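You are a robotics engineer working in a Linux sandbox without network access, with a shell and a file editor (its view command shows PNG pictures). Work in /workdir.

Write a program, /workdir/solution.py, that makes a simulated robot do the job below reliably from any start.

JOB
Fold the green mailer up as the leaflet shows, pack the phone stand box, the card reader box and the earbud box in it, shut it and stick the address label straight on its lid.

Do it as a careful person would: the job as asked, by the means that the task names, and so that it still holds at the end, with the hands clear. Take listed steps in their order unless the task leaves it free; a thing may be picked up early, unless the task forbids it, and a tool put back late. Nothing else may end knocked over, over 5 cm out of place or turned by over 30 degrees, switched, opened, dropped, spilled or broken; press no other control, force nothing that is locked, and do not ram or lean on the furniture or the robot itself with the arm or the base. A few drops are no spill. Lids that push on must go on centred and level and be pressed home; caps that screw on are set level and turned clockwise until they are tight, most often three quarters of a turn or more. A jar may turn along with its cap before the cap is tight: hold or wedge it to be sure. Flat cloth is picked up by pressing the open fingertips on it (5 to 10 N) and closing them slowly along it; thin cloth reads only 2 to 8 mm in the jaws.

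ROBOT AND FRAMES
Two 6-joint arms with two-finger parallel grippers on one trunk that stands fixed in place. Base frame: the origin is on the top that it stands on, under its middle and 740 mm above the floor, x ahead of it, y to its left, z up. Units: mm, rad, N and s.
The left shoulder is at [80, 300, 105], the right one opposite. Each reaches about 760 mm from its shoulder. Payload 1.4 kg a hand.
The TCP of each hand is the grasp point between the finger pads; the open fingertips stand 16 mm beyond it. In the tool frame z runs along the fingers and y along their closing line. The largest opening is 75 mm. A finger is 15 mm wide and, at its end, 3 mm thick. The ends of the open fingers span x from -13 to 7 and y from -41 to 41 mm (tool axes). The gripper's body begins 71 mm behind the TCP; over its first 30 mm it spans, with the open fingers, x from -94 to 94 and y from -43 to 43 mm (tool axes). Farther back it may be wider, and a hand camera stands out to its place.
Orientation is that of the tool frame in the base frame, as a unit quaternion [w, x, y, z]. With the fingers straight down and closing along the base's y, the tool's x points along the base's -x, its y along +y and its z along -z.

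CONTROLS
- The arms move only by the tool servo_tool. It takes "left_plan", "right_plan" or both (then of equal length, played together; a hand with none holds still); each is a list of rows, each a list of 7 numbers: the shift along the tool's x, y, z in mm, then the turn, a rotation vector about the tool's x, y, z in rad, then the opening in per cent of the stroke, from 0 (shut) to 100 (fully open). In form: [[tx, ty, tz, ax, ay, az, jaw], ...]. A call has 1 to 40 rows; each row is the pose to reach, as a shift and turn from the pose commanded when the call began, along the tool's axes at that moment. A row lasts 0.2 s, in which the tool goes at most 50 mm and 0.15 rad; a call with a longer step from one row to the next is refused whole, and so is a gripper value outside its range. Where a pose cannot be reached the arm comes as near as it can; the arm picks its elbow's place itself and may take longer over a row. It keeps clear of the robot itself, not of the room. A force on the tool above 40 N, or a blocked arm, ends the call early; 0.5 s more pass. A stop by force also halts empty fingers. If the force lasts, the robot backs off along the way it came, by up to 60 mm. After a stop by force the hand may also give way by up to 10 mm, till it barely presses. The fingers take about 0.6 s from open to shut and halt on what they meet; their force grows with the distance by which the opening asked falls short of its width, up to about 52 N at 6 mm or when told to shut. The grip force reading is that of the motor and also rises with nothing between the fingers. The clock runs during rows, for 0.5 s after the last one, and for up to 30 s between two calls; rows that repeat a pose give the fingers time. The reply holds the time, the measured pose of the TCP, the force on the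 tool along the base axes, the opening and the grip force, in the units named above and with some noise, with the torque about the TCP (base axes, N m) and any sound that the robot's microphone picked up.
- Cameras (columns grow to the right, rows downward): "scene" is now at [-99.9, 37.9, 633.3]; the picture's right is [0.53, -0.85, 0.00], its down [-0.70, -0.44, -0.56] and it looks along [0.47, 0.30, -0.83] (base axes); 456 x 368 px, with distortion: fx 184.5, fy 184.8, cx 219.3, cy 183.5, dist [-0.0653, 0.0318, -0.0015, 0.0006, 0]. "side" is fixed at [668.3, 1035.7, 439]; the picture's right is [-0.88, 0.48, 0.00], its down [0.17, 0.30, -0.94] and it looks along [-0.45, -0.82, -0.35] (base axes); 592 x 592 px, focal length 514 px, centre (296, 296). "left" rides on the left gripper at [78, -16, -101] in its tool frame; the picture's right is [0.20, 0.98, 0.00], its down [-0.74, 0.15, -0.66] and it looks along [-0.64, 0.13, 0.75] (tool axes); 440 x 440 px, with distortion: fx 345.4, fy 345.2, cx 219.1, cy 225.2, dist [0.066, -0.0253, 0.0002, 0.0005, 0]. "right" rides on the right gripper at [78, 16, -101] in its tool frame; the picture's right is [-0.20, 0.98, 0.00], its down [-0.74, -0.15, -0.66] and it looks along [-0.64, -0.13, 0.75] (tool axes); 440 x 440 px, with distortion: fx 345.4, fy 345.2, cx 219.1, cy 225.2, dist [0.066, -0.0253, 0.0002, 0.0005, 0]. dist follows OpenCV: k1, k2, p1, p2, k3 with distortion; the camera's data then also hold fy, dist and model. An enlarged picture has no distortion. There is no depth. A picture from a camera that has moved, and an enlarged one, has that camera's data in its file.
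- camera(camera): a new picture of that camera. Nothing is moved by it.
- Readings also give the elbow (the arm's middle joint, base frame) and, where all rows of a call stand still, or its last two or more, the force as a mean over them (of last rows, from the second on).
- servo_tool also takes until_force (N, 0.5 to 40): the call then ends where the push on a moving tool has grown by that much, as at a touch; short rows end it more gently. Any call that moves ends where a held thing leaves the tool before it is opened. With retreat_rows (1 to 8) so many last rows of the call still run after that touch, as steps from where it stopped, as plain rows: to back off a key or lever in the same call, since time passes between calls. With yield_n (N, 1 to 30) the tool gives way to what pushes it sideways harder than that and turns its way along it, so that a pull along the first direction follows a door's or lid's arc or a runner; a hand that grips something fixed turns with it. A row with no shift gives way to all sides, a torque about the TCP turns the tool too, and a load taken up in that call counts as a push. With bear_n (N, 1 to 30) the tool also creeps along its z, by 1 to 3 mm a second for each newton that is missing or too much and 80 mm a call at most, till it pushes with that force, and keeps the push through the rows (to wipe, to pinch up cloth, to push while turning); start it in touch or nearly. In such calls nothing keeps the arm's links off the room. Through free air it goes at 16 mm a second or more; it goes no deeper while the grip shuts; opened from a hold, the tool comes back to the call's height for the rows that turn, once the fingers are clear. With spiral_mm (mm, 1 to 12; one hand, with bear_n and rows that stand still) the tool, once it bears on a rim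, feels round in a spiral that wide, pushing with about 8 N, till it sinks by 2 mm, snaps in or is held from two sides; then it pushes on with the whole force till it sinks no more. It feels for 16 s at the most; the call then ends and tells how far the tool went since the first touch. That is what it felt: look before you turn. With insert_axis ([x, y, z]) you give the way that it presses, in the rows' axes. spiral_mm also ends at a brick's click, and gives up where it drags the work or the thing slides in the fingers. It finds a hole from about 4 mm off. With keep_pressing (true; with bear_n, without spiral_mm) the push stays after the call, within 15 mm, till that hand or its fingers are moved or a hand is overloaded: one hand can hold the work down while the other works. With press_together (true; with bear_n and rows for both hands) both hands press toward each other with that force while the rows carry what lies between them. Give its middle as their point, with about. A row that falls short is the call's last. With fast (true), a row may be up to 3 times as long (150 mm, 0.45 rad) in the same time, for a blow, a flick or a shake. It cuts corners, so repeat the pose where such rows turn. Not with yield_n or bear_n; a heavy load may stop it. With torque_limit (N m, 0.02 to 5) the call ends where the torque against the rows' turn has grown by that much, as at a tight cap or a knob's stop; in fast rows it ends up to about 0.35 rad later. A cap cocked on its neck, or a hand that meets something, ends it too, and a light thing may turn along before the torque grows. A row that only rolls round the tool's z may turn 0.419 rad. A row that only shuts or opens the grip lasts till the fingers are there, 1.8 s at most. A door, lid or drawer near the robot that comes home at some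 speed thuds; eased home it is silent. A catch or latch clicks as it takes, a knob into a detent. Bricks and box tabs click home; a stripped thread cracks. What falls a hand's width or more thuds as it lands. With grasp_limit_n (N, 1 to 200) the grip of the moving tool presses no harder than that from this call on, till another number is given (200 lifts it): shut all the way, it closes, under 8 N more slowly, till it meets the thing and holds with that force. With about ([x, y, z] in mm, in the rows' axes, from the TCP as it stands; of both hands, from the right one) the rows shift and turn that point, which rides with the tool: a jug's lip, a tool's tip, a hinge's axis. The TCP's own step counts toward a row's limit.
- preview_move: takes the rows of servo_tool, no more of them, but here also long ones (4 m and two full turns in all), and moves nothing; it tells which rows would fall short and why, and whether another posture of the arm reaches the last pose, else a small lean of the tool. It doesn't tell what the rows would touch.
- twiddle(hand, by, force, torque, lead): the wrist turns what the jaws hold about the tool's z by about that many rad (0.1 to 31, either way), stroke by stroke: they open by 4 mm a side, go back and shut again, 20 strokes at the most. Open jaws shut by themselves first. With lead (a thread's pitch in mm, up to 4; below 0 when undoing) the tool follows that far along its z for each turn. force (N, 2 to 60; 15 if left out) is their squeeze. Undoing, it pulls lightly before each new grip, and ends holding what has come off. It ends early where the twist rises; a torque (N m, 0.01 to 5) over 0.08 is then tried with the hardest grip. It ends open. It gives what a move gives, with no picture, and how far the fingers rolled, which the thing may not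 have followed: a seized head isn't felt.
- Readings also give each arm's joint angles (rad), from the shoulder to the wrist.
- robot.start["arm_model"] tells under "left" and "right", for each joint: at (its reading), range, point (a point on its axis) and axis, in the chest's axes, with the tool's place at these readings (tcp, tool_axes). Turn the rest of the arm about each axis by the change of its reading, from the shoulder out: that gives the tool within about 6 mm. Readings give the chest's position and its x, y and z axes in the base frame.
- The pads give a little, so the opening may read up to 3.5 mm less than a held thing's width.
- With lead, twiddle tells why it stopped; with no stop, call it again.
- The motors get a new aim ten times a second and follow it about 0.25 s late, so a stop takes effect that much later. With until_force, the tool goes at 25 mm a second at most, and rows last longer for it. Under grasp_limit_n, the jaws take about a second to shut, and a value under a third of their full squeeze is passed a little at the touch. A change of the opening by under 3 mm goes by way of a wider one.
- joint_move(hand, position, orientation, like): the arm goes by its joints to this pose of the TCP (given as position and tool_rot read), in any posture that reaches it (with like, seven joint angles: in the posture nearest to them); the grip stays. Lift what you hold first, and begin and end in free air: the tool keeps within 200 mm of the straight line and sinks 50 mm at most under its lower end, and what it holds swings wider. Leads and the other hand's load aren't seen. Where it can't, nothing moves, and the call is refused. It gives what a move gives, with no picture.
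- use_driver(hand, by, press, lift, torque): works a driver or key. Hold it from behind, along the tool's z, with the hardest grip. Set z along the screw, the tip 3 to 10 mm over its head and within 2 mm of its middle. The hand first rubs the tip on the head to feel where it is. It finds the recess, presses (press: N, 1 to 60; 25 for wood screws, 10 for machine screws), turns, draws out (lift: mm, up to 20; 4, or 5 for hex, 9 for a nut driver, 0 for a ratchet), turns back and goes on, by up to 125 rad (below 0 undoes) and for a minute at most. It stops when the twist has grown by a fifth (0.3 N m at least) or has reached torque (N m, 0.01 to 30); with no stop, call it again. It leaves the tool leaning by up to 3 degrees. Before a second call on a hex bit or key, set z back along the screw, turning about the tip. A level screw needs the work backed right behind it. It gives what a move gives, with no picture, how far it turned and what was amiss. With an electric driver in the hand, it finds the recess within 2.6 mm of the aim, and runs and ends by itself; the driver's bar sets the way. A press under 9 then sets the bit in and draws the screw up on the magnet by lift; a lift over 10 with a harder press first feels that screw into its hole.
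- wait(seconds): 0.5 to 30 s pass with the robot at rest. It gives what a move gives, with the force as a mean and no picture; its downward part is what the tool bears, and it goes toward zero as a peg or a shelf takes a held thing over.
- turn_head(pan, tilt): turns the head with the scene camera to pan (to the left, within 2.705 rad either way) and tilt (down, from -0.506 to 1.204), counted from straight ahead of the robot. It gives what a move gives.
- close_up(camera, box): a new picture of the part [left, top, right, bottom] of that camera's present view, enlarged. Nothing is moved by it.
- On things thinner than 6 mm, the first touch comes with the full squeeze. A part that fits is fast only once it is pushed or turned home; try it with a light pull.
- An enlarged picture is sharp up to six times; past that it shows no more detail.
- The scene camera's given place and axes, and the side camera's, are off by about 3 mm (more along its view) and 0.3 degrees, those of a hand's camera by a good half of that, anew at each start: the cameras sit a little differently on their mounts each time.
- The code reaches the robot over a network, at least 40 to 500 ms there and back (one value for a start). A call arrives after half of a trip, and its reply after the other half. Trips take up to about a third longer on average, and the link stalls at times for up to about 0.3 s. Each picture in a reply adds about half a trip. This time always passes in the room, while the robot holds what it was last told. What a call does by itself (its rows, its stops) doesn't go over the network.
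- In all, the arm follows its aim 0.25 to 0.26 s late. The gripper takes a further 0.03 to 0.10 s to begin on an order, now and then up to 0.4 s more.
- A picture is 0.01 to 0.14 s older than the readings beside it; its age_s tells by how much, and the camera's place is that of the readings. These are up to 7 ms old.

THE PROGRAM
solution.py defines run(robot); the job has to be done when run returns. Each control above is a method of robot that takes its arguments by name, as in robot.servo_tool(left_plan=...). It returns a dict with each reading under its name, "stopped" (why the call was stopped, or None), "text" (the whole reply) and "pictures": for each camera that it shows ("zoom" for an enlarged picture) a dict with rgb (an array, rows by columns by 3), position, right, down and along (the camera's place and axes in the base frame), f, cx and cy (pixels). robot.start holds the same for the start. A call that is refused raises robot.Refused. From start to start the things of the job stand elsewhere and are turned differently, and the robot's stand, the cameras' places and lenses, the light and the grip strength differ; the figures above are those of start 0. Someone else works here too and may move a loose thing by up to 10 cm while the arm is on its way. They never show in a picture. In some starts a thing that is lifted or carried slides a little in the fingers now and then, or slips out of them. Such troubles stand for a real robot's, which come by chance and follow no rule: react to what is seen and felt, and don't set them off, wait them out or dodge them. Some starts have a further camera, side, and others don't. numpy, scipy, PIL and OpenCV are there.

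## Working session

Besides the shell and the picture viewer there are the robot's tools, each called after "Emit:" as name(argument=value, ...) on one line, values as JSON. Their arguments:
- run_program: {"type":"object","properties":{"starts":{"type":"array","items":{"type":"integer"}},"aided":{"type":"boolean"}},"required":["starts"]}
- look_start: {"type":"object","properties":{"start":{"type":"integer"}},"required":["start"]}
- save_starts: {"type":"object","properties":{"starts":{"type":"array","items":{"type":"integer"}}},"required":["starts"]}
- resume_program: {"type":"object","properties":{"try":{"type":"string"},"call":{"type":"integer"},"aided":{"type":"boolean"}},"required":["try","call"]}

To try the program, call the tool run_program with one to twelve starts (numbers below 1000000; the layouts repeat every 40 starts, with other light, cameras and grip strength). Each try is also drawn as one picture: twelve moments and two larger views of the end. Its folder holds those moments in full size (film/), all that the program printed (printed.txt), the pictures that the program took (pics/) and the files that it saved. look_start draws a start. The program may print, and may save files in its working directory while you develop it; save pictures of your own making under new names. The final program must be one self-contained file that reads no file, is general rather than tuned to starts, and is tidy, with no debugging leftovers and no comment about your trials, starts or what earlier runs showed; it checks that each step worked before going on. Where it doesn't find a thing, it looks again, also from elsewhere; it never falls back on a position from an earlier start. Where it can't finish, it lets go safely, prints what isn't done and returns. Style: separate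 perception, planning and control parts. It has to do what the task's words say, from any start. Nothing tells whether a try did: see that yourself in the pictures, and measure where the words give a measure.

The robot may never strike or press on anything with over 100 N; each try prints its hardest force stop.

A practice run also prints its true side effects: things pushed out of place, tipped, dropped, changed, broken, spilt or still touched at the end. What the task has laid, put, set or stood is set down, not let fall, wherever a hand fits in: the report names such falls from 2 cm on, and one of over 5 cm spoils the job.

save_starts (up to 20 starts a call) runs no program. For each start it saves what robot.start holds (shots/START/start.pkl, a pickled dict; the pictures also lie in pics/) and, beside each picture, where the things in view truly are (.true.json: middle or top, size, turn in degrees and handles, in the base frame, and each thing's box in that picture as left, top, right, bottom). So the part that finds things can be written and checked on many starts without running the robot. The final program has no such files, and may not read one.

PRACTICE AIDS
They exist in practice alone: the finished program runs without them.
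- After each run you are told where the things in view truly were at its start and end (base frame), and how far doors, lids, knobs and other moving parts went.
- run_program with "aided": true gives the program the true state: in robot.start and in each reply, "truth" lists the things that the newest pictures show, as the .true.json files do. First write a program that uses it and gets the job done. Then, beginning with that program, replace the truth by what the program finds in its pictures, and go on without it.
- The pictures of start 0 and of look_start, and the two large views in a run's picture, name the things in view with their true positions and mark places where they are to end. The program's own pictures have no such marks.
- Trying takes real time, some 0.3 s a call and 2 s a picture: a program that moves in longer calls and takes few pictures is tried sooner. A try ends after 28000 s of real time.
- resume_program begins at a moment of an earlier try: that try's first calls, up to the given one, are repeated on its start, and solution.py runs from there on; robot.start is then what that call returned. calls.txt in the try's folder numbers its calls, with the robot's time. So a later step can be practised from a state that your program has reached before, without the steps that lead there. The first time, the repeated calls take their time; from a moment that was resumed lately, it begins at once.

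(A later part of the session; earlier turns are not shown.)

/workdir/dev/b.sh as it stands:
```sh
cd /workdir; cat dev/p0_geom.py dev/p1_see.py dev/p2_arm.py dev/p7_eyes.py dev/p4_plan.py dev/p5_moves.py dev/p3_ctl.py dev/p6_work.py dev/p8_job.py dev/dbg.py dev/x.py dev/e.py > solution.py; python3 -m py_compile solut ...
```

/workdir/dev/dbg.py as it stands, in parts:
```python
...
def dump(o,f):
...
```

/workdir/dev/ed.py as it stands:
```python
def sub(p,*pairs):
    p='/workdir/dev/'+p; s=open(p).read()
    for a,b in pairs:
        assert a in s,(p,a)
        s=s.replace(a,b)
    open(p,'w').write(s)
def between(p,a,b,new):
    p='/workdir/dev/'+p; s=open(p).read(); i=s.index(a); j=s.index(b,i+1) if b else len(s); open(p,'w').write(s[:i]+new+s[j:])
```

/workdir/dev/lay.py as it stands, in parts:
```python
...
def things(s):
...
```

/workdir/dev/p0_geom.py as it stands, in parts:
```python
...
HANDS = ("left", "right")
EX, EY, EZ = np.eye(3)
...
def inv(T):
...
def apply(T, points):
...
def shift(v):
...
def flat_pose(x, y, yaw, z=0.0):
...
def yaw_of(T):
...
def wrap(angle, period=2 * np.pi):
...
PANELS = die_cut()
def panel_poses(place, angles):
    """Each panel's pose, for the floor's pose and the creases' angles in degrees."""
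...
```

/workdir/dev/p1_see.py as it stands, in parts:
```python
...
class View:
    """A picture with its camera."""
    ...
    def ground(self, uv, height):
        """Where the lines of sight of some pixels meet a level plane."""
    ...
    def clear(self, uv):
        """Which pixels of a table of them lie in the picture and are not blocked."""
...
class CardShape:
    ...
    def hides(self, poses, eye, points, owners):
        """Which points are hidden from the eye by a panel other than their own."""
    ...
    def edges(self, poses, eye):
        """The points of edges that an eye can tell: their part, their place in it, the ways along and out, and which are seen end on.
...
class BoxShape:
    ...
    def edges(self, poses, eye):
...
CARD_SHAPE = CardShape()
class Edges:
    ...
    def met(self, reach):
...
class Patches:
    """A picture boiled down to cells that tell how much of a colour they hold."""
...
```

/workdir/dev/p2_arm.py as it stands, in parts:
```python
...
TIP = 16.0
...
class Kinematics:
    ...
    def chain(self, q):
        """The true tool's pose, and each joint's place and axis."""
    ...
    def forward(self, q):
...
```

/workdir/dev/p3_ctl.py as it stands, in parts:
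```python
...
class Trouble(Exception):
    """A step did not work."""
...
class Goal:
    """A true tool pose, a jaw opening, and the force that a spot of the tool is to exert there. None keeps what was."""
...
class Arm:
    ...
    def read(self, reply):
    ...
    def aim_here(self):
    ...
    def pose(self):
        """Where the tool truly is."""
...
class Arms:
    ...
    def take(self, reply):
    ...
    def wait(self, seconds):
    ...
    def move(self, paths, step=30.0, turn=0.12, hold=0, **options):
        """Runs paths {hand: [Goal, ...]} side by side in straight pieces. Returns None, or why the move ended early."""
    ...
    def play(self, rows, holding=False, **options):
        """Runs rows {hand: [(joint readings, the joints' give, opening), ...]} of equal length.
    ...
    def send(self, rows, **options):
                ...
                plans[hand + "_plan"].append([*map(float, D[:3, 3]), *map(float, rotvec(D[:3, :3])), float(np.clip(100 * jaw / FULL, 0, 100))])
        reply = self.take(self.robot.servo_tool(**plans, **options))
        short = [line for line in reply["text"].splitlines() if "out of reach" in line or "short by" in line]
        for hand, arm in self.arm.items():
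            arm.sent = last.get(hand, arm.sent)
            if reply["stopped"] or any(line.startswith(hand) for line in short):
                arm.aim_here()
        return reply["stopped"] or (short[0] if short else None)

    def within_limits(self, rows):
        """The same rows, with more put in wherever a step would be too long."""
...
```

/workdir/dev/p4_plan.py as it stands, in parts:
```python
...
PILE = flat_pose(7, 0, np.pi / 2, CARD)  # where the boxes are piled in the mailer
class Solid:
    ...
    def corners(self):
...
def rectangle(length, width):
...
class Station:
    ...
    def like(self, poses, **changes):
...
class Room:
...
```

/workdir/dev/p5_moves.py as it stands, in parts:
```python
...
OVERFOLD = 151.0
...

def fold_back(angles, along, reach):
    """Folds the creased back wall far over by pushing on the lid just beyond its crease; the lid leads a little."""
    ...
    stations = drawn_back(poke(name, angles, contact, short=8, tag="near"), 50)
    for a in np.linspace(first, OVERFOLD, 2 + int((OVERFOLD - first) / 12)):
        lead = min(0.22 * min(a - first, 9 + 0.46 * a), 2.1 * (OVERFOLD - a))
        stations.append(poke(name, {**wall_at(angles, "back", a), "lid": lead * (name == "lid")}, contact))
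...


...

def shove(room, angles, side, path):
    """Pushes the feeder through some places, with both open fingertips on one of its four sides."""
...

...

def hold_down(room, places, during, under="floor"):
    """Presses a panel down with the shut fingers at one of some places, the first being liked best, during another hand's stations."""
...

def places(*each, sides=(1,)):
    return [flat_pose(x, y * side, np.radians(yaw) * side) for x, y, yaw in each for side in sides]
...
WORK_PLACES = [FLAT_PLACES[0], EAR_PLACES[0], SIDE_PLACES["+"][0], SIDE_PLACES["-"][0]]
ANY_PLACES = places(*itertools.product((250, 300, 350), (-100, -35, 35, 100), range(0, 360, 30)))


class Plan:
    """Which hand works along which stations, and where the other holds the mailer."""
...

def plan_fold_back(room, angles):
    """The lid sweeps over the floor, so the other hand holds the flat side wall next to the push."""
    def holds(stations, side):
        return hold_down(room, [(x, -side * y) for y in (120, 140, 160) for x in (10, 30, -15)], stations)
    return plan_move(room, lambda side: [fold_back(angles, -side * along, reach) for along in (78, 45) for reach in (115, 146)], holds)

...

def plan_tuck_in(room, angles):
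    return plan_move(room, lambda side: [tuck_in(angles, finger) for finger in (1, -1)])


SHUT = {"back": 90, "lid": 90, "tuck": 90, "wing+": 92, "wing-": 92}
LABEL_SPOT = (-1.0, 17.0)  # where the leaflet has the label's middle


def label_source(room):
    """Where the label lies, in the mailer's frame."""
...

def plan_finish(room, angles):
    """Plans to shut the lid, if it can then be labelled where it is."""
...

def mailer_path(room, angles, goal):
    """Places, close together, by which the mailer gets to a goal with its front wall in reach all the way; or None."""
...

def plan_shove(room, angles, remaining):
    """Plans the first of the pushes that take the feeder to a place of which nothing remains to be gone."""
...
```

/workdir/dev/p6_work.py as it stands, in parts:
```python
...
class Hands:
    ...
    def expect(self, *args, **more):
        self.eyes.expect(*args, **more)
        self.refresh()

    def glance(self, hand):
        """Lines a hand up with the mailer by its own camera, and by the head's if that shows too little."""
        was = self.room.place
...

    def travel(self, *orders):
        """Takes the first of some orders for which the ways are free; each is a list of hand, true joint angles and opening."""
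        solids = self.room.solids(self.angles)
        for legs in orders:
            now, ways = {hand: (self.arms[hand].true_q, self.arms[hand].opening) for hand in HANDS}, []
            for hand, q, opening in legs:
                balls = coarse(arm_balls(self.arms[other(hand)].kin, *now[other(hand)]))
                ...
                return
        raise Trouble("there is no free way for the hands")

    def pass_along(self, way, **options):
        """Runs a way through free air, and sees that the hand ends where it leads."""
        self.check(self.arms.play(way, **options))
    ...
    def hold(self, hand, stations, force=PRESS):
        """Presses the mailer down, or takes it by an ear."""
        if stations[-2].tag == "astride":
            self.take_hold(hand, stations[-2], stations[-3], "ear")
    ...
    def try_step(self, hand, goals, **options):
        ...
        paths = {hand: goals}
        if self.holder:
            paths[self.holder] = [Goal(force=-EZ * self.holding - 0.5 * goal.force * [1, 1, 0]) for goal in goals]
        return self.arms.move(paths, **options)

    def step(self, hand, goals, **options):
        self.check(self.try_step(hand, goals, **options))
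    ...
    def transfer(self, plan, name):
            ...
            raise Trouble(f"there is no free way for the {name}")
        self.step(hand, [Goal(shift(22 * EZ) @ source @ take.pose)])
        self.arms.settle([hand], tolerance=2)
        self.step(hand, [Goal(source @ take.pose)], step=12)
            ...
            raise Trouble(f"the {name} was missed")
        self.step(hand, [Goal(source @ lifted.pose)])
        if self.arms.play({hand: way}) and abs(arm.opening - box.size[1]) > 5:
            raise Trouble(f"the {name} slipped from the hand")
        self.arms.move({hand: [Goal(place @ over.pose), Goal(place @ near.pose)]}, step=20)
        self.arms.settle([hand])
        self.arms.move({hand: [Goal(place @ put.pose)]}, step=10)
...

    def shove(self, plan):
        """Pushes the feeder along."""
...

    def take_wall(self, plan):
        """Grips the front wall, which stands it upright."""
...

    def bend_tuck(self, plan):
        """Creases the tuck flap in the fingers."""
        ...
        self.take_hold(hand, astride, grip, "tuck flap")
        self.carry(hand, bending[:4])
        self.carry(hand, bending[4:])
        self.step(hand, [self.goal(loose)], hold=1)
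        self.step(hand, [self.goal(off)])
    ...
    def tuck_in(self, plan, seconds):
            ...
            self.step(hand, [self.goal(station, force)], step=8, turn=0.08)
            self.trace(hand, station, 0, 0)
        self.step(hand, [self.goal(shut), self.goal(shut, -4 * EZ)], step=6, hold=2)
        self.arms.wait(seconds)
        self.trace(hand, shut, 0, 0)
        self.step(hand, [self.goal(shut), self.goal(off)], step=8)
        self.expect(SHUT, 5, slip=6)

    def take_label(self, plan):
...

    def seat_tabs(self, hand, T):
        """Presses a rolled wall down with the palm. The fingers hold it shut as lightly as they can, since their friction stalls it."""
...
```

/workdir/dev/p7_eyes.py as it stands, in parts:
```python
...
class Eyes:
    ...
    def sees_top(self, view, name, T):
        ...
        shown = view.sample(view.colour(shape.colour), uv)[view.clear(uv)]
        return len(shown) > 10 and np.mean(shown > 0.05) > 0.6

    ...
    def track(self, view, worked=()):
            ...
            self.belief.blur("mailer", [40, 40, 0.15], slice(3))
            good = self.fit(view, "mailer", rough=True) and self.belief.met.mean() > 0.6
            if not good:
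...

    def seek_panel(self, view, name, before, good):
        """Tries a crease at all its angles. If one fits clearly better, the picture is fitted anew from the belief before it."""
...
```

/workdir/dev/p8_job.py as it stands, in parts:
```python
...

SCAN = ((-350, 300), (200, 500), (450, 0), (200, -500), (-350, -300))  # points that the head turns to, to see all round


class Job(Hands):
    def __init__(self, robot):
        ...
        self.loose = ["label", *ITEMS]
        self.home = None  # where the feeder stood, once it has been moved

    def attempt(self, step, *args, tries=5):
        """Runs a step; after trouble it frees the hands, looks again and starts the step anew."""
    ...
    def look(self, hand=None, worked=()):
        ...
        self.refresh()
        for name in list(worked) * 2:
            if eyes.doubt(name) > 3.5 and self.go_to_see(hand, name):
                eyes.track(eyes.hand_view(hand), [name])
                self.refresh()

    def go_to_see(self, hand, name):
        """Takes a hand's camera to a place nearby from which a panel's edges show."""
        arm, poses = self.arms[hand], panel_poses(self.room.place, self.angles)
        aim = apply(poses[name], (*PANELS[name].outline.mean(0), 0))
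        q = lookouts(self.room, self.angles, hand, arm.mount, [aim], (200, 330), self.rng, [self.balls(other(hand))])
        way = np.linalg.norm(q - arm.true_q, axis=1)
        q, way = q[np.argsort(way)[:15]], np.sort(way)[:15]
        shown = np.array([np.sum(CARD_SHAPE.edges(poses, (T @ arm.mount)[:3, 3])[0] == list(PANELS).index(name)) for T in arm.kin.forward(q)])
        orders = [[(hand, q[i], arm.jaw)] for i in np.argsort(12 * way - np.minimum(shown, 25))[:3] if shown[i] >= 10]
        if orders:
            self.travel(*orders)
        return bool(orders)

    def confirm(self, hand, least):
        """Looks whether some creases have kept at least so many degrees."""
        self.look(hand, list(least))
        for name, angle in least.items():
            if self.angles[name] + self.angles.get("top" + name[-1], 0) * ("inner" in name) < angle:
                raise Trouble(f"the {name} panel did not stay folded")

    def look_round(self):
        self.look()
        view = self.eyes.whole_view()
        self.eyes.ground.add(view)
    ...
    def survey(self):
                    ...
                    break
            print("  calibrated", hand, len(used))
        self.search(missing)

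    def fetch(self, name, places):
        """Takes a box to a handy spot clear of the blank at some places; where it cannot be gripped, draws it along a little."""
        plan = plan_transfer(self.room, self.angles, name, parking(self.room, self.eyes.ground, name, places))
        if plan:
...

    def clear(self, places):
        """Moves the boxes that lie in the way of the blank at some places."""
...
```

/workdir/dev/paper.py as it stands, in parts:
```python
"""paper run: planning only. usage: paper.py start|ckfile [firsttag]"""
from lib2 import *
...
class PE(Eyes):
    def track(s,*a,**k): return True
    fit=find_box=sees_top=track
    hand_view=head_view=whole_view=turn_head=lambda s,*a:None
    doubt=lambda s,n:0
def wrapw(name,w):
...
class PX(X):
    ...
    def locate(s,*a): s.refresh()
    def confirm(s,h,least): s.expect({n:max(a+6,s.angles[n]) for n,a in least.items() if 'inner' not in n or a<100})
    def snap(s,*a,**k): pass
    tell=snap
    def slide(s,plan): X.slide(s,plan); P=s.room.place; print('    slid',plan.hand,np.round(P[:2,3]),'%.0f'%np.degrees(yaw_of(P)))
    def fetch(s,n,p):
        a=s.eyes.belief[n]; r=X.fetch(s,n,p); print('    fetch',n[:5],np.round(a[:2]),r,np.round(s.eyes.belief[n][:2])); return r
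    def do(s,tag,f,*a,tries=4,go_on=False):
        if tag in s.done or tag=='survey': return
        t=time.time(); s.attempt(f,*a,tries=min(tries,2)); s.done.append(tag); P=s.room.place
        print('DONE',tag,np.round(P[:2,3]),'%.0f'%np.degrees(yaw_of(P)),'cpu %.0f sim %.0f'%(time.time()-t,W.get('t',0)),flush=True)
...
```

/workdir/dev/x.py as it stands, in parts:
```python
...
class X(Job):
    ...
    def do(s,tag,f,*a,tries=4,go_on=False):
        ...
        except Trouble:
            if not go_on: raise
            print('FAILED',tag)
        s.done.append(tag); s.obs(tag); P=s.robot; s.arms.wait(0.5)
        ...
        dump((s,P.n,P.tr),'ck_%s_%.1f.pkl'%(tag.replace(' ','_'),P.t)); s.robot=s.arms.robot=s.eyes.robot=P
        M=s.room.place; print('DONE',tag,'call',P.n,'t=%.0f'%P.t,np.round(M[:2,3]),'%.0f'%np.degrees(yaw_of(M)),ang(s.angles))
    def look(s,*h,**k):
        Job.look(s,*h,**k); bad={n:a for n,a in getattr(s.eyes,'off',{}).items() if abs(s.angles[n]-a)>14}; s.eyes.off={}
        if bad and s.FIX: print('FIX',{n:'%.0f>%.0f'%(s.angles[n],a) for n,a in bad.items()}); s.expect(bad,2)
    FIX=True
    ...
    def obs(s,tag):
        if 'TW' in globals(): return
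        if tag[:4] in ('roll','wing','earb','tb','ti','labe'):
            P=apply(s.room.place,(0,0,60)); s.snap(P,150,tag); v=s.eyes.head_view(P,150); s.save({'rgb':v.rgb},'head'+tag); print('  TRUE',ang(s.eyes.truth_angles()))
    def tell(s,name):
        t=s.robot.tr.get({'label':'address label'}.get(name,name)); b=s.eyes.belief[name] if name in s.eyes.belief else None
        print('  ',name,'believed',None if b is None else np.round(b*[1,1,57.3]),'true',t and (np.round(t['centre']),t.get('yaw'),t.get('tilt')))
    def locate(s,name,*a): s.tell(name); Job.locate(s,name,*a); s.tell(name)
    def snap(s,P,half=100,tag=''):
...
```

```bash
cd /workdir/dev; cat > e1.py <<'E'
from ed import *
# ---- planning
between('p5_moves.py','def shove(room','def hold_down(','')
between('p5_moves.py','def plan_shove(',None,'')
sub('p5_moves.py',
('def fold_back(angles, along, reach):','def fold_back(angles, along, reach, most):'),
('''    for a in np.linspace(first, OVERFOLD, 2 + int((OVERFOLD - first) / 12)):
        lead = min(0.22 * min(a - first, 9 + 0.46 * a), 2.1 * (OVERFOLD - a))''','''    for a in np.linspace(first, most, 2 + int((most - first) / 12)):
        lead = min(0.22 * min(a - first, 9 + 0.46 * a), 2.1 * (OVERFOLD - a))'''),
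('def plan_fold_back(room, angles):','def plan_fold_back(room, angles, most):'),
('''        return hold_down(room, [(x, -side * y) for y in (120, 140, 160) for x in (10, 30, -15)], stations)
    return plan_move(room, lambda side: [fold_back(angles, -side * along, reach) for along in (78, 45) for reach in (115, 146)], holds)''',
'''        return hold_down(room, [(x, -side * y) for y in (120, 140, 160) for x in (10, 30, -15)], stations)
    return plan_move(room, lambda side: [fold_back(angles, -side * along, reach, most) for along in (78, 45) for reach in (115, 146)], holds)'''),
('''ANY_PLACES = places(*itertools.product((250, 300, 350), (-100, -35, 35, 100), range(0, 360, 30)))
''',''),
('''def places(*each''','''def back_stop(during):
    """Stands the shut fingers behind the back wall, so that the mailer cannot slide from another hand's stations."""
    y = apply(during[-1].pose, (0, 0, TIP))[1]
    stop = poke("back", during[0].angles, (-86, y), short=1.5, axes_=HOLD_AXES, tag="stop")
    return [stop, stop.like(moved(stop.poses, -18 * EX), tag="near")]


def dab_label(angles, height):
    """Presses on the nine parts of the label in turn."""
    spots = [LABEL_SPOT + np.array([30 * i, 33 * j * (-1) ** i]) for i in (1, 0, -1) for j in (-1, 0, 1)]
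    first = Station(touching(HOLD_AXES, np.r_[spots[0], height + 14], -EZ), 0.0, angles, touch=("lid",), bias=3 * (1 + HOLD_AXES[:, 2, 2]))
    return [first] + [first.like(touching(HOLD_AXES, np.r_[spot, height], -EZ), press=10) for spot in spots]


def places(*each'''),
('''def plan_tuck_in(room, angles):
    return plan_move(room, lambda side: [tuck_in(angles, finger) for finger in (1, -1)])
''','''def plan_tuck_in(room, angles):
    def variants(side):
        return [tuck_in(angles, finger) for finger in (1, -1)]

    plan = plan_move(room, variants, lambda stations, side: back_stop(stations))
    if not plan and (plan := plan_move(room, variants)):
        plan.cost += GOOD_PLAN
    return plan
'''),
('''class Plan:''','''GOOD_PLAN = 2.8  # plans that cost more than this leave little room for error


class Plan:'''),
('''def plan_finish(''','''def plan_dab(room, angles):
    angles = {**angles, **SHUT}
    return plan_move(room, lambda side: [dab_label(angles, face("lid", angles, (-190, 0))[0][2])])


def plan_finish('''),
('''def mailer_path(''','''def berths(room, angles, liked, planner, rng, effort):
    """Places for the mailer at which a planner succeeds: the liked ones, then others wherever both arms reach, the near and good ones first.

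    Boxes that lie there do not count. The planner is asked about so many of those others at the most."""
    bare, poor = room.without(*ITEMS), []

    def free(each):
        return (place for place in sorted(each, key=lambda place: apart(room.place, place)) if bare.card_clearance(place, angles) > 5)

    def rated(each):
        return ((plan.cost, place) for place in each if (plan := planner(room.at(place))))

    def scattered(count):
        spots = rng.uniform((130, -420, -np.pi), (480, 420, np.pi), (count, 3))
        reach = np.array([np.linalg.norm(spots[:, :2] - kin.base[:2], axis=1) for kin in room.kins.values()])
        return free(flat_pose(*spot) for spot in spots[(reach.min(0) > 180) & (reach.max(0) < 770)])

    others = rated(itertools.islice(itertools.chain.from_iterable(map(scattered, (200, 600, 1800, 3600))), effort))
    for group in itertools.chain(([each] for each in rated(free(liked))), iter(lambda: list(itertools.islice(others, 3)), [])):
        for cost, place in sorted(group, key=lambda each: each[0] + apart(room.place, each[1]) / 250):
            if cost < GOOD_PLAN:
                yield place
            else:
                poor.append((cost, place))
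    yield from (place for _, place in sorted(poor, key=lambda each: each[0]))


def mailer_path('''))
# ---- work
between('p6_work.py','    def shove(self','    def take_wall(','')
sub('p6_work.py',
('''        """Presses the mailer down, or takes it by an ear."""
        if stations[-2].tag == "astride":''','''        """Presses the mailer down, backs it or takes it by an ear."""
        if stations[-2].tag == "stop":
            self.step(hand, [self.goal(stations[-2])], step=6)
            force = 0.0
        elif stations[-2].tag == "astride":'''),
('''        self.step(hand, [Goal(source @ lifted.pose)])
        if self.arms.play({hand: way}) and abs(arm.opening - box.size[1]) > 5:
            raise Trouble(f"the {name} slipped from the hand")
        self.arms.move({hand: [Goal(place @ over.pose), Goal(place @ near.pose)]}, step=20)
''','''        self.arms.move({hand: [Goal(source @ lifted.pose)]})
        still_held()
        self.arms.play({hand: way})
        still_held()
        self.arms.move({hand: [Goal(place @ over.pose), Goal(place @ near.pose)]}, step=20)
        still_held()
'''),
('''        self.step(hand, [Goal(shift(22 * EZ) @ source @ take.pose)])
''','''
        def still_held():
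            if arm.opening < box.size[1] - 5:
                raise Trouble(f"the {name} slipped from the hand")

        self.step(hand, [Goal(shift(22 * EZ) @ source @ take.pose)])
'''),
('''    def bend_tuck(self, plan):''','''    def bend_tuck(self, plan, seconds):'''),
('''        self.carry(hand, bending[:4])
''','''        self.carry(hand, bending[:4])
        self.arms.wait(seconds)
'''),
('''            self.trace(hand, station, 0, 0)
        self.step(hand, [self.goal(shut), self.goal(shut, -4 * EZ)], step=6, hold=2)
        self.arms.wait(seconds)
''','''            if station is led[4]:
                self.arms.wait(seconds)
            self.trace(hand, station, 0, 0)
        self.step(hand, [self.goal(shut), self.goal(shut, -4 * EZ), self.goal(shut, -12 * EZ)], step=6, hold=2)
        self.arms.wait(seconds)
'''),
('''        self.expect(SHUT, 5, slip=6)
''','''        if self.holder:
            self.holder = None
            self.step(other(hand), [self.goal(plan.holder[-1])], step=9)
        self.expect({name: SHUT[name] for name in ("back", "lid", "tuck")}, 5, slip=6 if plan.holder else 15)
'''),
('''    def seat_tabs(''','''    def dab(self, plan):
        """Presses down at one station after the other."""
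        hand, (above, *spots) = plan.hand, plan.stations
        self.prepare(plan)
        self.glance(hand)
        place = self.press(hand, self.room.place @ spots[0].pose, 16) @ inv(spots[0].pose)
        goals = [Goal(shift(10 * EZ) @ place @ spots[0].pose)]
        for T in (place @ spot.pose for spot in spots[1:]):
            goals += [Goal(shift(10 * EZ) @ T), Goal(shift(4 * EZ) @ T), Goal(T), *[Goal(T, force=-14 * EZ)] * 4, Goal(T), Goal(shift(10 * EZ) @ T)]
        self.step(hand, goals + [Goal(shift(50 * EZ) @ T)], step=12)

    def seat_tabs('''))
sub('p3_ctl.py',
('''        reply = self.take(self.robot.servo_tool(**plans, **options))
''','''        try:
            reply = self.take(self.robot.servo_tool(**plans, **options))
        except self.robot.Refused as refusal:
            for arm in self.arm.values():
                sent = arm.sent
                arm.aim_here()
                arm.sent = sent
            return str(refusal)
'''))
sub('p7_eyes.py',
('and self.belief.met.mean() > 0.6','and self.belief.met.sum() > max(50, 0.6 * len(self.belief.met))'),
('np.mean(shown > 0.05) > 0.6','np.mean(shown > 0.05) > 0.4'))
E
python3 e1.py
python3 - <<'E'
s=open('p8_job.py').read()
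a=s.index('    def clear(self, places):')
head=s[:a].replace('''        self.home = None  # where the feeder stood, once it has been moved
''','').replace('''            print("  calibrated", hand, len(used))
''','')
head=head.replace('''        for name, angle in least.items():
            if self.angles[name] + self.angles.get("top" + name[-1], 0) * ("inner" in name) < angle:
''','''        for name, angle in least.items():
            if self.bent(name) < angle:
''').replace('''    def confirm(self''','''    def bent(self, name):
        """How far a panel is folded; an inner wall is so by two creases."""
        return self.angles[name] + self.angles.get(name.replace("inner", "top"), 0) * ("inner" in name)

    def confirm(self''').replace('''    def look_round(self):
        self.look()
        view''','''    def unblock(self, point, radius):
        """Takes the arms out of the head's sight of a ball."""
        for hand in HANDS:
            self.make_way(hand, [np.c_[np.linspace(point, View(self.eyes.head).pose[:3, 3], 12), np.linspace(radius, 10, 12)]])

    def look_round(self):
        """Finds the mailer and the loose things anew."""
        point = apply(self.room.place, (-30, 0, 40))
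        self.expect(slip=8)
        if not self.eyes.track(self.eyes.head_view(point, 300)) or self.failures:
            self.refresh()
            self.unblock(point, 190)
            view = self.eyes.head_view(point, 320)
            if not self.eyes.track(view, [name for name in self.angles if self.eyes.doubt(name) > 9]):
                self.eyes.seek_mailer(view)
        view''').replace('''            self.refresh()
            for each in HANDS:
                self.make_way(each, [np.c_[np.linspace(point, View(eyes.head).pose[:3, 3], 12), np.linspace(70, 10, 12)]])
''','''            self.refresh()
            self.unblock(point, 70)
''').replace('''        plan = plan_transfer(self.room, self.angles, name, parking(''','''        self.eyes.ground.add(self.eyes.whole_view())
        plan = plan_transfer(self.room, self.angles, name, parking(''')
tail='''    def clear(self, places, in_way):
        """Moves the boxes that are in the way clear of the blank at some places."""
        for _ in range(3 * len(ITEMS)):
            near = [name for name in ITEMS if name in self.room.things and in_way(name)]
            near.sort(key=lambda name: not can_grip(self.room, self.angles, name))
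            if not any(self.fetch(name, places) for name in near):
                break

    def clear_blank(self, places):
        self.clear(places, lambda name: distance_to_blank(self.room.things[name].corners[:, :2], places).min() < 45)

    def planned(self, plan):
        if plan is None:
            raise Trouble("no way to do it was found")
        return plan

    def move_mailer(self, goal, tolerance=10):
        """Slides the mailer to a place, after moving the boxes that lie in its way. Tells whether there is a way."""
        def in_way(name):
            room = self.room.without(*(each for each in ITEMS if each != name))
            return any(room.card_clearance(place, self.angles) < min(self.room.without(*ITEMS).card_clearance(place, self.angles), 6) for place in path)

        for count in range(10):
            if apart(self.room.place, goal) < tolerance + count:
                return True
            path = mailer_path(self.room.without(*ITEMS), self.angles, goal)
            if path:
                self.clear([self.room.place, *path[::-2]], in_way)
            plan = path and plan_slide(self.room, self.angles, path)
            if not plan:
                return False
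            self.slide(plan)
            self.look(plan.hand)
        raise Trouble("the mailer did not follow")

    def arrange(self, liked, planner, *args, effort=250):
        """A plan for a move, or None. Where it cannot be done well as the mailer lies, that is first moved, to a liked place if possible."""
        def plan_in(room):
            return planner(room, self.angles, *args)

        plan = plan_in(self.room)
        if not plan or plan.cost > GOOD_PLAN or self.failures == 2:
            for place in itertools.islice(berths(self.room, self.angles, liked, plan_in, self.rng, 30 if plan else effort), 6):
                if apart(self.room.place, place) > 12 and self.move_mailer(place) | True:
                    plan = plan_in(self.room)
                    if plan and apart(self.room.place, place) < 25:
                        break
        return plan

    def arranged(self, liked, planner, *args):
        return self.planned(self.arrange(liked, planner, *args))

    def lift(self, name, wanted):
        """Pinches a flap up till it rests at an angle."""
        if self.bent(name) < wanted - 6 or self.eyes.doubt(name) > 5:
            if name != "front":
                plan = self.arrange(FLAT_PLACES, plan_pinch, name)
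            elif not (plan := plan_pinch(self.room, self.angles, name)):
                self.clear_blank([self.room.place, *WORK_PLACES])
                plan = plan_pinch(self.room, self.angles, name)
            self.pinch(self.planned(plan), name, wanted)
            self.confirm(plan.hand, {name: wanted - 6})

    def settle_in(self):
        """Clears the place where the work is done best and takes the blank there, if the table has room for that."""
        bare = self.room.without(*ITEMS)
        goals = (place for place in FLAT_PLACES if bare.card_clearance(place, self.angles) > 5)
        path = next(filter(None, (mailer_path(bare, self.angles, goal) for goal in itertools.islice(goals, 3))), None)
        if path:
            self.clear_blank(path[::-2] + WORK_PLACES)
            self.move_mailer(path[-1], 15)

    def stand_front(self):
        plan = self.arranged(FLAT_PLACES, plan_bend_front)
        self.bend_front(plan, 15)
        self.confirm(plan.hand, {"front": 76})

    def lift_back(self):
        if self.angles["back"] < 35 or self.eyes.doubt("back") > 5:
            plan = self.arranged(FLAT_PLACES, plan_crease_back)
            self.crease_back(plan, 14)
            self.confirm(plan.hand, {"back": 25})

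    def stand_back(self):
        """Folds the back wall as far over as the room allows. What it lacks, a hand makes up when the first side is locked."""
        plan = self.arrange(BACK_PLACES, plan_fold_back, OVERFOLD, effort=40) or self.arrange(BACK_PLACES, plan_fold_back, 122, effort=60)
        if plan:
            rest = rest_after(plan.stations[-1].angles["back"]) + 6
            self.fold(self.planned(plan), 15, "back", rest)
            self.confirm(plan.hand, {"back": rest - 16 - 6 * self.failures})

    def turn_ear(self, name):
        plan = self.arranged(EAR_PLACES, plan_ear, name)
        self.fold(plan, 10, name, 80)
        self.confirm(plan.hand, {name: EAR_IN})

    def raise_side(self, tag):
        if self.bent("outer" + tag) + self.bent("inner" + tag) < 14:
            self.lift("inner" + tag, 20)
        plan = self.arranged(EAR_PLACES, plan_curl, tag)
        self.fold(plan, 3, "outer" + tag, 50)
        self.confirm(plan.hand, {"outer" + tag: SIDE_UP})

    def lock_side(self, tag):
        """Rolls an inner wall over till its tabs click, after making up for what has sprung back."""
        for name in ("front ear" + tag, "back ear" + tag):
            if self.angles[name] < EAR_IN and self.angles["outer" + tag] < 60:
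                self.turn_ear(name)
        if self.angles["outer" + tag] < SIDE_UP:
            self.raise_side(tag)
        plan = self.arranged(SIDE_PLACES[tag], plan_roll, tag)
        locked = self.roll(plan, tag)
        self.look(plan.hand, [] if locked else ["outer" + tag, "inner" + tag])
        if not locked and self.bent("inner" + tag) < 174:
            raise Trouble("the tabs did not click")

    def turn_wing(self, name):
        plan = self.arranged(WING_PLACES[name[-1]], plan_wing, name)
        self.fold(plan, 18, name, 95)
        self.confirm(plan.hand, {name: 86 - self.failures})

    def shows(self, name, T, hand):
        """Whether a thing is seen in a pose of the mailer's frame: from a hand, from the head or from above."""
        def seen(view):
            return self.eyes.sees_top(view, name, self.room.place @ T)

        point = apply(self.room.place, T[:3, 3])
        if seen(self.eyes.hand_view(hand)) or seen(self.eyes.head_view(point, 120)):
            return True
        return self.go_to_see(hand, "floor" if name in ITEMS else "lid") and seen(self.eyes.hand_view(hand))

    def pack(self, name):
        """Puts a box in the middle of the mailer, on what lies there."""
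        on_pile, hand = PILE @ shift(self.room.filled * EZ), min(HANDS, key=lambda h: np.linalg.norm(self.arms[h].tip - self.room.place[:3, 3]))
        if not (self.failures and self.shows(name, on_pile, hand)):
            if self.failures:
                self.locate(name)
            for _ in range(5):
                plan = can_grip(self.room, self.angles, name) and self.arrange(PACK_PLACES, plan_pack, name, effort=40)
                if plan or not self.fetch(name, [self.room.place]):
                    break
            self.transfer(self.planned(plan or None), name)
            if not self.shows(name, on_pile, plan.hand):
                raise Trouble(f"the {name} is not seen in the mailer")
        self.loose.remove(name)
        self.eyes.belief.forget(name)
        self.room.filled += ITEMS[name].size[2]
        self.refresh()

    def crease_tuck(self):
        plan = self.arranged(LID_PLACES, plan_bend_tuck)
        self.bend_tuck(plan, 12)
        self.confirm(plan.hand, {"tuck": 35})

    def shut_lid(self):
        self.locate("label")
        plan = self.arranged(LID_PLACES + EAR_PLACES, plan_finish)
        self.tuck_in(plan, 12)
        self.confirm(plan.hand, {"lid": 78})

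    def stick_label(self):
        """Takes the label from the feeder to the lid and presses it on, which also presses the lid home."""
        on_lid = flat_pose(*LABEL_SPOT, np.pi / 2, face("lid", SHUT, (-190, 0))[0][2])
        if not (self.failures and self.shows("label", on_lid, HANDS[0])):
            self.locate("label")
            plan = self.planned(plan_label(self.room, self.angles))
            if not self.take_label(plan):
                raise Trouble("the label did not come off")
            self.look()
            self.lay_label(plan)
            if not self.shows("label", on_lid, other(plan.hand)):
                raise Trouble("the label is not seen on the lid")
        plan = self.planned(plan_dab(self.room, self.angles))
        self.dab(plan)
        self.confirm(plan.hand, {"lid": 84})

    def stand_clear(self):
        self.unblock(apply(self.room.place, 40 * EZ), 190)

    def stages(self):
        """What has to be done, each with its steps."""
        ears = [(self.turn_ear, f"{wall} ear{tag}") for tag in "-+" for wall in ("front", "back")]
        sides = [(step, tag) for step in (self.raise_side, self.lock_side) for tag in "-+"]
        return {
            "finding the things": [(self.survey,)],
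            "folding the mailer up": [(self.lift, "front", 45), (self.settle_in,), (self.lift, "inner-", 20), (self.lift, "inner+", 20),
                                      (self.stand_front,), (self.lift_back,), (self.stand_back,), *ears, *sides,
                                      (self.turn_wing, "wing+"), (self.turn_wing, "wing-")],
            "packing the boxes": [(self.pack, name) for name in ITEMS],
            "shutting the lid": [(self.crease_tuck,), (self.shut_lid,)],
            "sticking the label on": [(self.stick_label,)],
            "taking the hands clear": [(self.stand_clear,)]}


def run(robot):
    job = Job(robot)
    stages = job.stages()
    try:
        for stage, steps in list(stages.items()):
            for step in steps:
                job.attempt(*step)
            del stages[stage]
    except Trouble:
        print("Not done:", ", ".join(stages))
    else:
        print("The mailer is folded, packed, shut and labelled.")
'''
head=head.replace('''to see all round
''','''to see all round
EAR_IN, SIDE_UP = 62, 28  # how many degrees an ear and an outer wall must keep for the roll
''')
open('p8_job.py','w').write(head+tail)
E
cat > e.py <<'E'
def main(robot):
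    c=(PX if 'PX' in globals() else X).get(robot,1)
    for steps in c.stages().values():
        for f,*a in steps: c.do(f.__name__+''.join('_'+x.replace(' box','') for x in a if isinstance(x,str)),f,*a,tries=5)
E
grep -n "def \|^class " p1_see.py p3_ctl.py | cut -c1-130; sed -n '/^class Patches/,/^def fit_outline/p' p1_see.py; sed -n '/^def fit_outline/,/^$/p' p1_see.py; sed -n '/def aim_here/,/^$/p' p3_ctl.py
```

```text
p1_see.py:17:class View:
p1_see.py:20:    def __init__(self, picture):
p1_see.py:34:    def colour(self, name):
p1_see.py:42:    def block(self, points, camera=None, margin=0):
p1_see.py:50:    def block_balls(self, balls):
p1_see.py:56:    def block_hand(self, T, opening, doubt):
p1_see.py:65:    def project(self, points, camera=None):
p1_see.py:77:    def rays(self, uv):
p1_see.py:83:    def ground(self, uv, height):
p1_see.py:88:    def shows(self, uv, margin=2):
p1_see.py:91:    def sample(self, image, uv):
p1_see.py:95:    def clear(self, uv):
p1_see.py:100:def along_outline(cuts, step=5.0):
p1_see.py:110:def edge_samples():
p1_see.py:127:def place_samples(poses, parts, flat):
p1_see.py:133:class CardShape:
p1_see.py:143:    def poses(self, values):
p1_see.py:146:    def hides(self, poses, eye, points, owners):
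p1_see.py:159:    def edges(self, poses, eye):
p1_see.py:178:    def cover(self, poses, camera, rays, cell):
p1_see.py:190:class BoxShape:
p1_see.py:193:    def __init__(self, colour, size, foot=0.0):
p1_see.py:197:    def poses(self, values):
p1_see.py:200:    def edges(self, poses, eye):
p1_see.py:211:    def cover(self, poses, camera, rays, cell):
p1_see.py:222:class Edges:
p1_see.py:225:    def __init__(self, view, shape, camera, poses):
p1_see.py:238:    def slopes(self, model, z):
p1_see.py:243:    def steps(self, reach, count=1):
p1_see.py:260:    def stripes(self, line):
p1_see.py:269:    def met(self, reach):
p1_see.py:273:def search_edges(view, shape, model, z, rng, count=250):
p1_see.py:299:def fit_edges(view, shape, model, z, reaches):
p1_see.py:315:def agreement(met):
p1_see.py:319:def best_fit(view, shape, model, first, tries=6):
p1_see.py:335:class Patches:
p1_see.py:338:    def __init__(self, view, colour, cells=56):
p1_see.py:345:    def misses(self, shape, camera, poses, blur=0.0):
p1_see.py:350:def fit_outline(view, shape, model, z, free):
p3_ctl.py:11:class Trouble(Exception):
p3_ctl.py:15:def read_pose(reply, hand):
p3_ctl.py:20:class Goal:
p3_ctl.py:23:    def __init__(self, pose=None, opening=None, force=NO_FORCE, spot=(0, 0, TIP)):
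p3_ctl.py:27:class Arm:
p3_ctl.py:30:    def __init__(self, hand, start):
p3_ctl.py:40:    def read(self, reply):
p3_ctl.py:48:    def aim_here(self):
p3_ctl.py:52:    def regain(self):
p3_ctl.py:62:    def true_q(self):
p3_ctl.py:66:    def pose(self):
p3_ctl.py:71:    def aim(self):
p3_ctl.py:75:    def tip(self):
p3_ctl.py:78:    def camera(self, q, heading, errors):
p3_ctl.py:83:    def softness(self, spot):
p3_ctl.py:89:class Arms:
p3_ctl.py:92:    def __init__(self, robot):
p3_ctl.py:97:    def __getitem__(self, hand):
p3_ctl.py:100:    def take(self, reply):
p3_ctl.py:108:    def wait(self, seconds):
p3_ctl.py:111:    def move(self, paths, step=30.0, turn=0.12, hold=0, **options):
p3_ctl.py:133:    def play(self, rows, holding=False, **options):
p3_ctl.py:153:    def send(self, rows, **options):
p3_ctl.py:179:    def within_limits(self, rows):
p3_ctl.py:181:        def fill(a, b):
p3_ctl.py:198:    def settle(self, hands, tries=3, tolerance=0.8):
class Patches:
    """A picture boiled down to cells that tell how much of a colour they hold."""

    def __init__(self, view, colour, cells=56):
        self.shape = (cells, cells)
        uv = (np.stack(np.meshgrid(*[np.arange(cells)] * 2), -1) + 0.5) * view.size / cells - 0.5
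        self.rays, self.cell = view.rays(uv).astype(np.float32), view.size[0] / cells / view.f[0]
        self.seen = cv2.resize(np.clip(view.colour(colour) / 0.04 - 0.75, 0, 1), self.shape, interpolation=cv2.INTER_AREA)
        self.clear = cv2.resize(view.blocked.astype(np.float32), self.shape, interpolation=cv2.INTER_AREA) < 0.1

    def misses(self, shape, camera, poses, blur=0.0):
        miss = (shape.cover(poses, camera, self.rays, self.cell).reshape(self.shape) - self.seen) * self.clear
        return (cv2.GaussianBlur(miss, (0, 0), blur) if blur else miss).ravel()


def fit_outline(view, shape, model, z, free):
def fit_outline(view, shape, model, z, free):
    """Brings the first few of the numbers z roughly into place, by the patch of colour that the shape makes."""
    patches = Patches(view, shape.colour)
    for blur in (6, 6, 6, 4, 4, 2.5, 2.5, 1.5, 1.5, 1):
        start = patches.misses(shape, *model(z), blur)
        J = np.column_stack([(patches.misses(shape, *model(z + d), blur) - start) / 0.03 for d in np.eye(len(z))[:free] * 0.03])
        step = -np.linalg.solve(4 * J.T @ J + np.eye(free), 4 * J.T @ start + z[:free])
        z = z + np.r_[step / max(1, np.linalg.norm(step)), np.zeros(len(z) - free)]
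    return z
    def aim_here(self):
        self.q_aim, self.sent = self.q.copy(), self.read_pose
        self.trim, self.drive, self.give = np.zeros((3, 6))
```

```bash
cd /workdir/dev; cat > e1.py <<'E'
from ed import *
between('p8_job.py','    def attempt(','    def look(','''    def attempt(self, step, *args, tries=6):
        """Runs a step; after trouble it frees the hands, looks again and starts the step anew."""
        self.room.caution = 0
        for self.failures in range(tries):
            try:
                if self.failures and "mailer" in self.eyes.belief:
                    self.look_round()
                return step(*args)
            except (Trouble, self.arms.robot.Refused, ValueError, IndexError) as trouble:
                print(f"{step.__name__}: {trouble}")
                self.come_free()
                self.room.caution = min(self.room.caution + 7, 10) if "would meet" in str(trouble) else self.room.caution / 2
        raise Trouble(f"{step.__name__} failed")

''')
between('p8_job.py','        for name in list(worked) * 2:','    def bent(','''        for name in list(worked) * 2:
            poses, part = panel_poses(self.room.place, self.angles), list(PANELS).index(name)
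            aim = apply(poses[name], (*PANELS[name].outline.mean(0), 0))
            if eyes.doubt(name) > 3.5 and self.go_to_see(hand, aim, lambda eye: np.sum(CARD_SHAPE.edges(poses, eye)[0] == part)):
                eyes.track(eyes.hand_view(hand), [name])
                self.refresh()

    def go_to_see(self, hand, aim, shown_from):
        """Points a hand's camera at an aim, from a place nearby that shows at least ten of the points wanted."""
        arm = self.arms[hand]
        q = lookouts(self.room, self.angles, hand, arm.mount, [aim], (200, 330), self.rng, [self.balls(other(hand))])
        way = np.linalg.norm(q - arm.true_q, axis=1)
        q, way = q[np.argsort(way)[:15]], np.sort(way)[:15]
        shown = np.array([shown_from((T @ arm.mount)[:3, 3]) for T in arm.kin.forward(q)])
        orders = [[(hand, q[i], arm.jaw)] for i in np.argsort(12 * way - np.minimum(shown, 25))[:3] if shown[i] >= 10]
        return self.try_travel(*orders)

''')
between('p8_job.py','        plan = plan_in(self.room)\n        if not plan or','    def arranged(','''        plan = plan_in(self.room)
        if not plan or plan.cost > GOOD_PLAN or self.failures in (2, 4):
            found = berths(self.room.at(self.room.place), self.angles, liked, plan_in, self.rng, 30 if plan else effort)
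            for place in itertools.islice((place for place in found if apart(self.room.place, place) > 12), 6):
                arrived = self.move_mailer(place)
                plan = plan_in(self.room)
                if plan and arrived:
                    break
        return plan

''')
sub('p8_job.py',
('''        point = apply(self.room.place, T[:3, 3])
        if seen(self.eyes.hand_view(hand)) or seen(self.eyes.head_view(point, 120)):
            return True
        return self.go_to_see(hand, "floor" if name in ITEMS else "lid") and seen(self.eyes.hand_view(hand))
''','''        def shown_from(eye):
            return 3 * np.sum(~CARD_SHAPE.hides(panel_poses(self.room.place, self.angles), eye, corners, np.zeros(4, int)))

        corners = apply(self.room.place @ T, [(*xy, SHAPES[name].size[2] + 2) for xy in rectangle(*SHAPES[name].size[:2])])
        return (seen(self.eyes.hand_view(hand)) or seen(self.eyes.head_view(corners.mean(0), 120))
                or self.go_to_see(hand, corners.mean(0), shown_from) and seen(self.eyes.hand_view(hand)))
'''))
sub('p6_work.py',
('''    def travel(self, *orders):
        """Takes the first of some orders for which the ways are free; each is a list of hand, true joint angles and opening."""''',
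'''    def travel(self, *orders):
        if not self.try_travel(*orders):
            raise Trouble("there is no free way for the hands")

    def try_travel(self, *orders):
        """Takes the first of some orders for which the ways are free, if any; each is a list of hand, true joint angles and opening."""'''),
('''                return
        raise Trouble("there is no free way for the hands")

    def pass_along''','''                return True
        return False

    def pass_along'''))
sub('p8_job.py',
('''            self.make_way(hand, [np.c_[np.linspace(point, View(self.eyes.head).pose[:3, 3], 12), np.linspace(radius, 10, 12)]])''',
'''            self.try_travel(self.legs_aside(hand, [np.c_[np.linspace(point, View(self.eyes.head).pose[:3, 3], 12), np.linspace(radius, 10, 12)]]))'''))
sub('p7_eyes.py',
('''    def seek_panel(''','''    def seek_mailer(self, view):
        """Looks for the mailer, folded as it was, well away from where it lay."""
        patches, before, values = Patches(view, "green", 32), copy.deepcopy(self.belief), self.belief["mailer"]
        tried = values[:3] + np.array(list(itertools.product(range(-105, 106, 35), range(-105, 106, 35), (-0.6, -0.3, 0, 0.3, 0.6))))
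        misses = [np.square(patches.misses(CARD_SHAPE, view.pose, CARD_SHAPE.poses(np.r_[place, values[3:]]), 1.5)).sum() for place in tried]
        for place in tried[np.argsort(misses)[:3]]:
            self.belief.put("mailer", place, [25, 25, 0.2], slice(3))
            if self.fit(view, "mailer", rough=True) and self.belief.met.mean() > 0.6:
                return True
            self.recall(copy.deepcopy(before))
        return False

    def seek_panel('''))
sub('x.py',("if tag[:4] in ('roll','wing','earb','tb','ti','labe'):","if tag[:4] in ('lock','shut','stic','pack'): print('  TRUE',ang(s.eyes.truth_angles())); s.report()\n        if tag in ('stand_clear','shut_lid','failed'):"),
("s.save({'rgb':v.rgb},'head'+tag); print('  TRUE',ang(s.eyes.truth_angles()))","s.save({'rgb':v.rgb},'head'+tag); print('  TRUE',ang(s.eyes.truth_angles())); s.report()"),
("    def tell(s,name):","""    def report(s):
        R=s.robot; m=R.tr.get('green mailer')
        if not m: return
        M=flat_pose(*m['centre'][:2],yaw_of(s.room.place)+np.radians(wrap(m['yaw']-np.degrees(yaw_of(s.room.place)),90)))
        print('  IN',*['%s %s y%.0f t%s;'%(n[:5],np.round(apply(inv(M),R.tr[n]['centre'])).astype(int),wrap(R.tr[n]['yaw']-m['yaw'],90),R.tr[n].get('tilt')) for n in (*ITEMS,'address label') if n in R.last and np.linalg.norm(np.array(R.tr[n]['centre'][:2])-M[:2,3])<130])
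    def tell(s,name):"""),
("            if not go_on: raise\n","            if not go_on: s.obs('failed'); raise\n"),
("if bad and s.FIX: print('FIX',{n:'%.0f>%.0f'%(s.angles[n],a) for n,a in bad.items()}); s.expect(bad,2)","if bad: print('MISS',{n:'%.0f>%.0f'%(s.angles[n],a) for n,a in bad.items()})"),
("    def locate(s,name,*a): s.tell(name); Job.locate(s,name,*a); s.tell(name)","""    def locate(s,name,*a): Job.locate(s,name,*a); s.tell(name)
    def come_free(s):
        e=sys.exc_info()[1]
        if not isinstance(e,Trouble): traceback.print_exc(limit=-2,file=sys.stdout)
        elif 'PX' not in globals():
            P=s.robot; s.robot=s.arms.robot=s.eyes.robot=None; dump((s,P.n,P.tr),'bad_%d.pkl'%P.n); s.robot=s.arms.robot=s.eyes.robot=P; print('  at call',P.n)
        Job.come_free(s)"""),
("print('DONE',tag,'call',P.n,'t=%.0f'%P.t,","print('DONE',tag,'call',P.n,'t=%.0f cpu=%.0f'%(P.t,time.process_time()),"))
sub('paper.py',
("    tell=snap\n","    tell=obs=snap\n    def shows(s,*a): return not s.failures\n"),
("        t=time.time(); s.attempt(","        s.arms.robot=type('R',(),{'Refused':KeyError})\n        t=time.time(); s.attempt("),
("    fit=find_box=sees_top=track\n","    fit=find_box=sees_top=track\n    Ground.add=lambda *a:None\n"),
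("def confirm(s,h,least): s.expect({n:max(a+6,s.angles[n]) for n,a in least.items() if 'inner' not in n or a<100})","def confirm(s,h,least):\n        s.expect({n:max(a+6,s.angles[n]) for n,a in least.items()})\n        if 'back ear+' in least: s.expect({'back':s.angles['back']-10*(s.angles['back']>60)})\n        if least.get('back')==25: s.expect({'back':44})\n        for n in least:\n            if 'ear' in n: s.expect({n:87})"))
E
python3 e1.py; sh b.sh; df -h /workdir | tail -1
cat > pp.sh <<'E'
#!/bin/sh
# paper runs from real surveys: pp.sh starts...
cd /workdir/dev; for s in "$@"; do echo $s; done | OMP_NUM_THREADS=1 xargs -P2 -I{} sh -c 'timeout ${TO:-280} python3 paper.py $(ls /workdir/runs/*_start{}/ck_survey* | tail -1) > /tmp/pp{}.txt 2>&1'
for s in "$@"; do echo "== $s"; python3 - <<P
import re
o=''
for l in open('/tmp/pp$s.txt'):
    m=re.match(r'DONE (.*?) \[ *(-?\d+)\. +(-?\d+)\.\] (\S+) cpu (\d+) sim (\d+)',l)
    if m: o+='%s%s%s '%(m[1].replace('turn_ear_','').replace('ront ear','e').replace('ack ear','e').replace('_side_','').replace('turn_wing_','').replace('lift_','l').replace('stand_','s')[:9],'(%s,%s,%s)'%m.group(2,3,4) if o[-1:] in '>f' else '','[%ss]'%m[5] if int(m[5])>9 else '')
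    elif 'slid' in l: o+='>'
    elif 'fetch' in l: o+='f'
    else: o+='\n  '+l.strip()[:140]+'\n'
print(o)
P
done
E
time sh pp.sh 27 4
```

```text
/dev/vda        252G  6.7G   75G   9% /
== 27
lfront(268,215,-19) fff>settle_in(355,20,-20) linner- linner+ sfront lback sback fe- be- >fe+(335,0,-0) be+ raise- raise+ 
  lock_side: no way to do it was found

  Traceback (most recent call last):

  File "p8_job", line 25, in attempt

  return Room(KINS,mailer(T),th)

  ^^^^^^^^^^^

  File "p8_job", line 271, in lock_side

  File "p8_job", line 211, in arranged

  File "x", line 130, in planned

  File "p8_job", line 173, in planned

  lib2.Trouble: no way to do it was found

  

  During handling of the above exception, another exception occurred:

  

  Traceback (most recent call last):

  File "/workdir/dev/paper.py", line 59, in <module>

  main(from_ck(f))

  ~~~~^^^^^^^^^^^^

  File "<string>", line 4, in main

  File "/workdir/dev/paper.py", line 49, in do

  t=time.time(); s.attempt(f,*a,tries=min(tries,2)); s.done.append(tag); P=s.room.place

  ~~~~~~~~~^^^^^^^^^^^^^^^^^^^^^^^^^

  File "p8_job", line 28, in attempt

  c=r.chain(hand,st,balls)

  ^^^^^^^^^^^^

  File "x", line 110, in come_free

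  AttributeError: 'NoneType' object has no attribute 'n'

== 4
lfront(295,-257,21) settle_in linner- linner+ sfront >lback(376,-235,-20)[13s] >sback(375,-178,-18) fe- be- >fe+(269,-229,-6) >be+(304,-310,-2) raise- raise+ 
  lock_side: no way to do it was found

  Traceback (most recent call last):

  File "p8_job", line 25, in attempt

  return Room(KINS,mailer(T),th)

  ^^^^^^^^^^^

  File "p8_job", line 271, in lock_side

  File "p8_job", line 211, in arranged

  File "x", line 130, in planned

  File "p8_job", line 173, in planned

  lib2.Trouble: no way to do it was found

  

  During handling of the above exception, another exception occurred:

  

  Traceback (most recent call last):

  File "/workdir/dev/paper.py", line 59, in <module>

  main(from_ck(f))

  ~~~~^^^^^^^^^^^^

  File "<string>", line 4, in main

  File "/workdir/dev/paper.py", line 49, in do

  t=time.time(); s.attempt(f,*a,tries=min(tries,2)); s.done.append(tag); P=s.room.place

  ~~~~~~~~~^^^^^^^^^^^^^^^^^^^^^^^^^

  File "p8_job", line 28, in attempt

  c=r.chain(hand,st,balls)

  ^^^^^^^^^^^^

  File "x", line 110, in come_free

  AttributeError: 'NoneType' object has no attribute 'n'

real	0m39.508s
user	0m54.959s
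sys	0m0.792s
```

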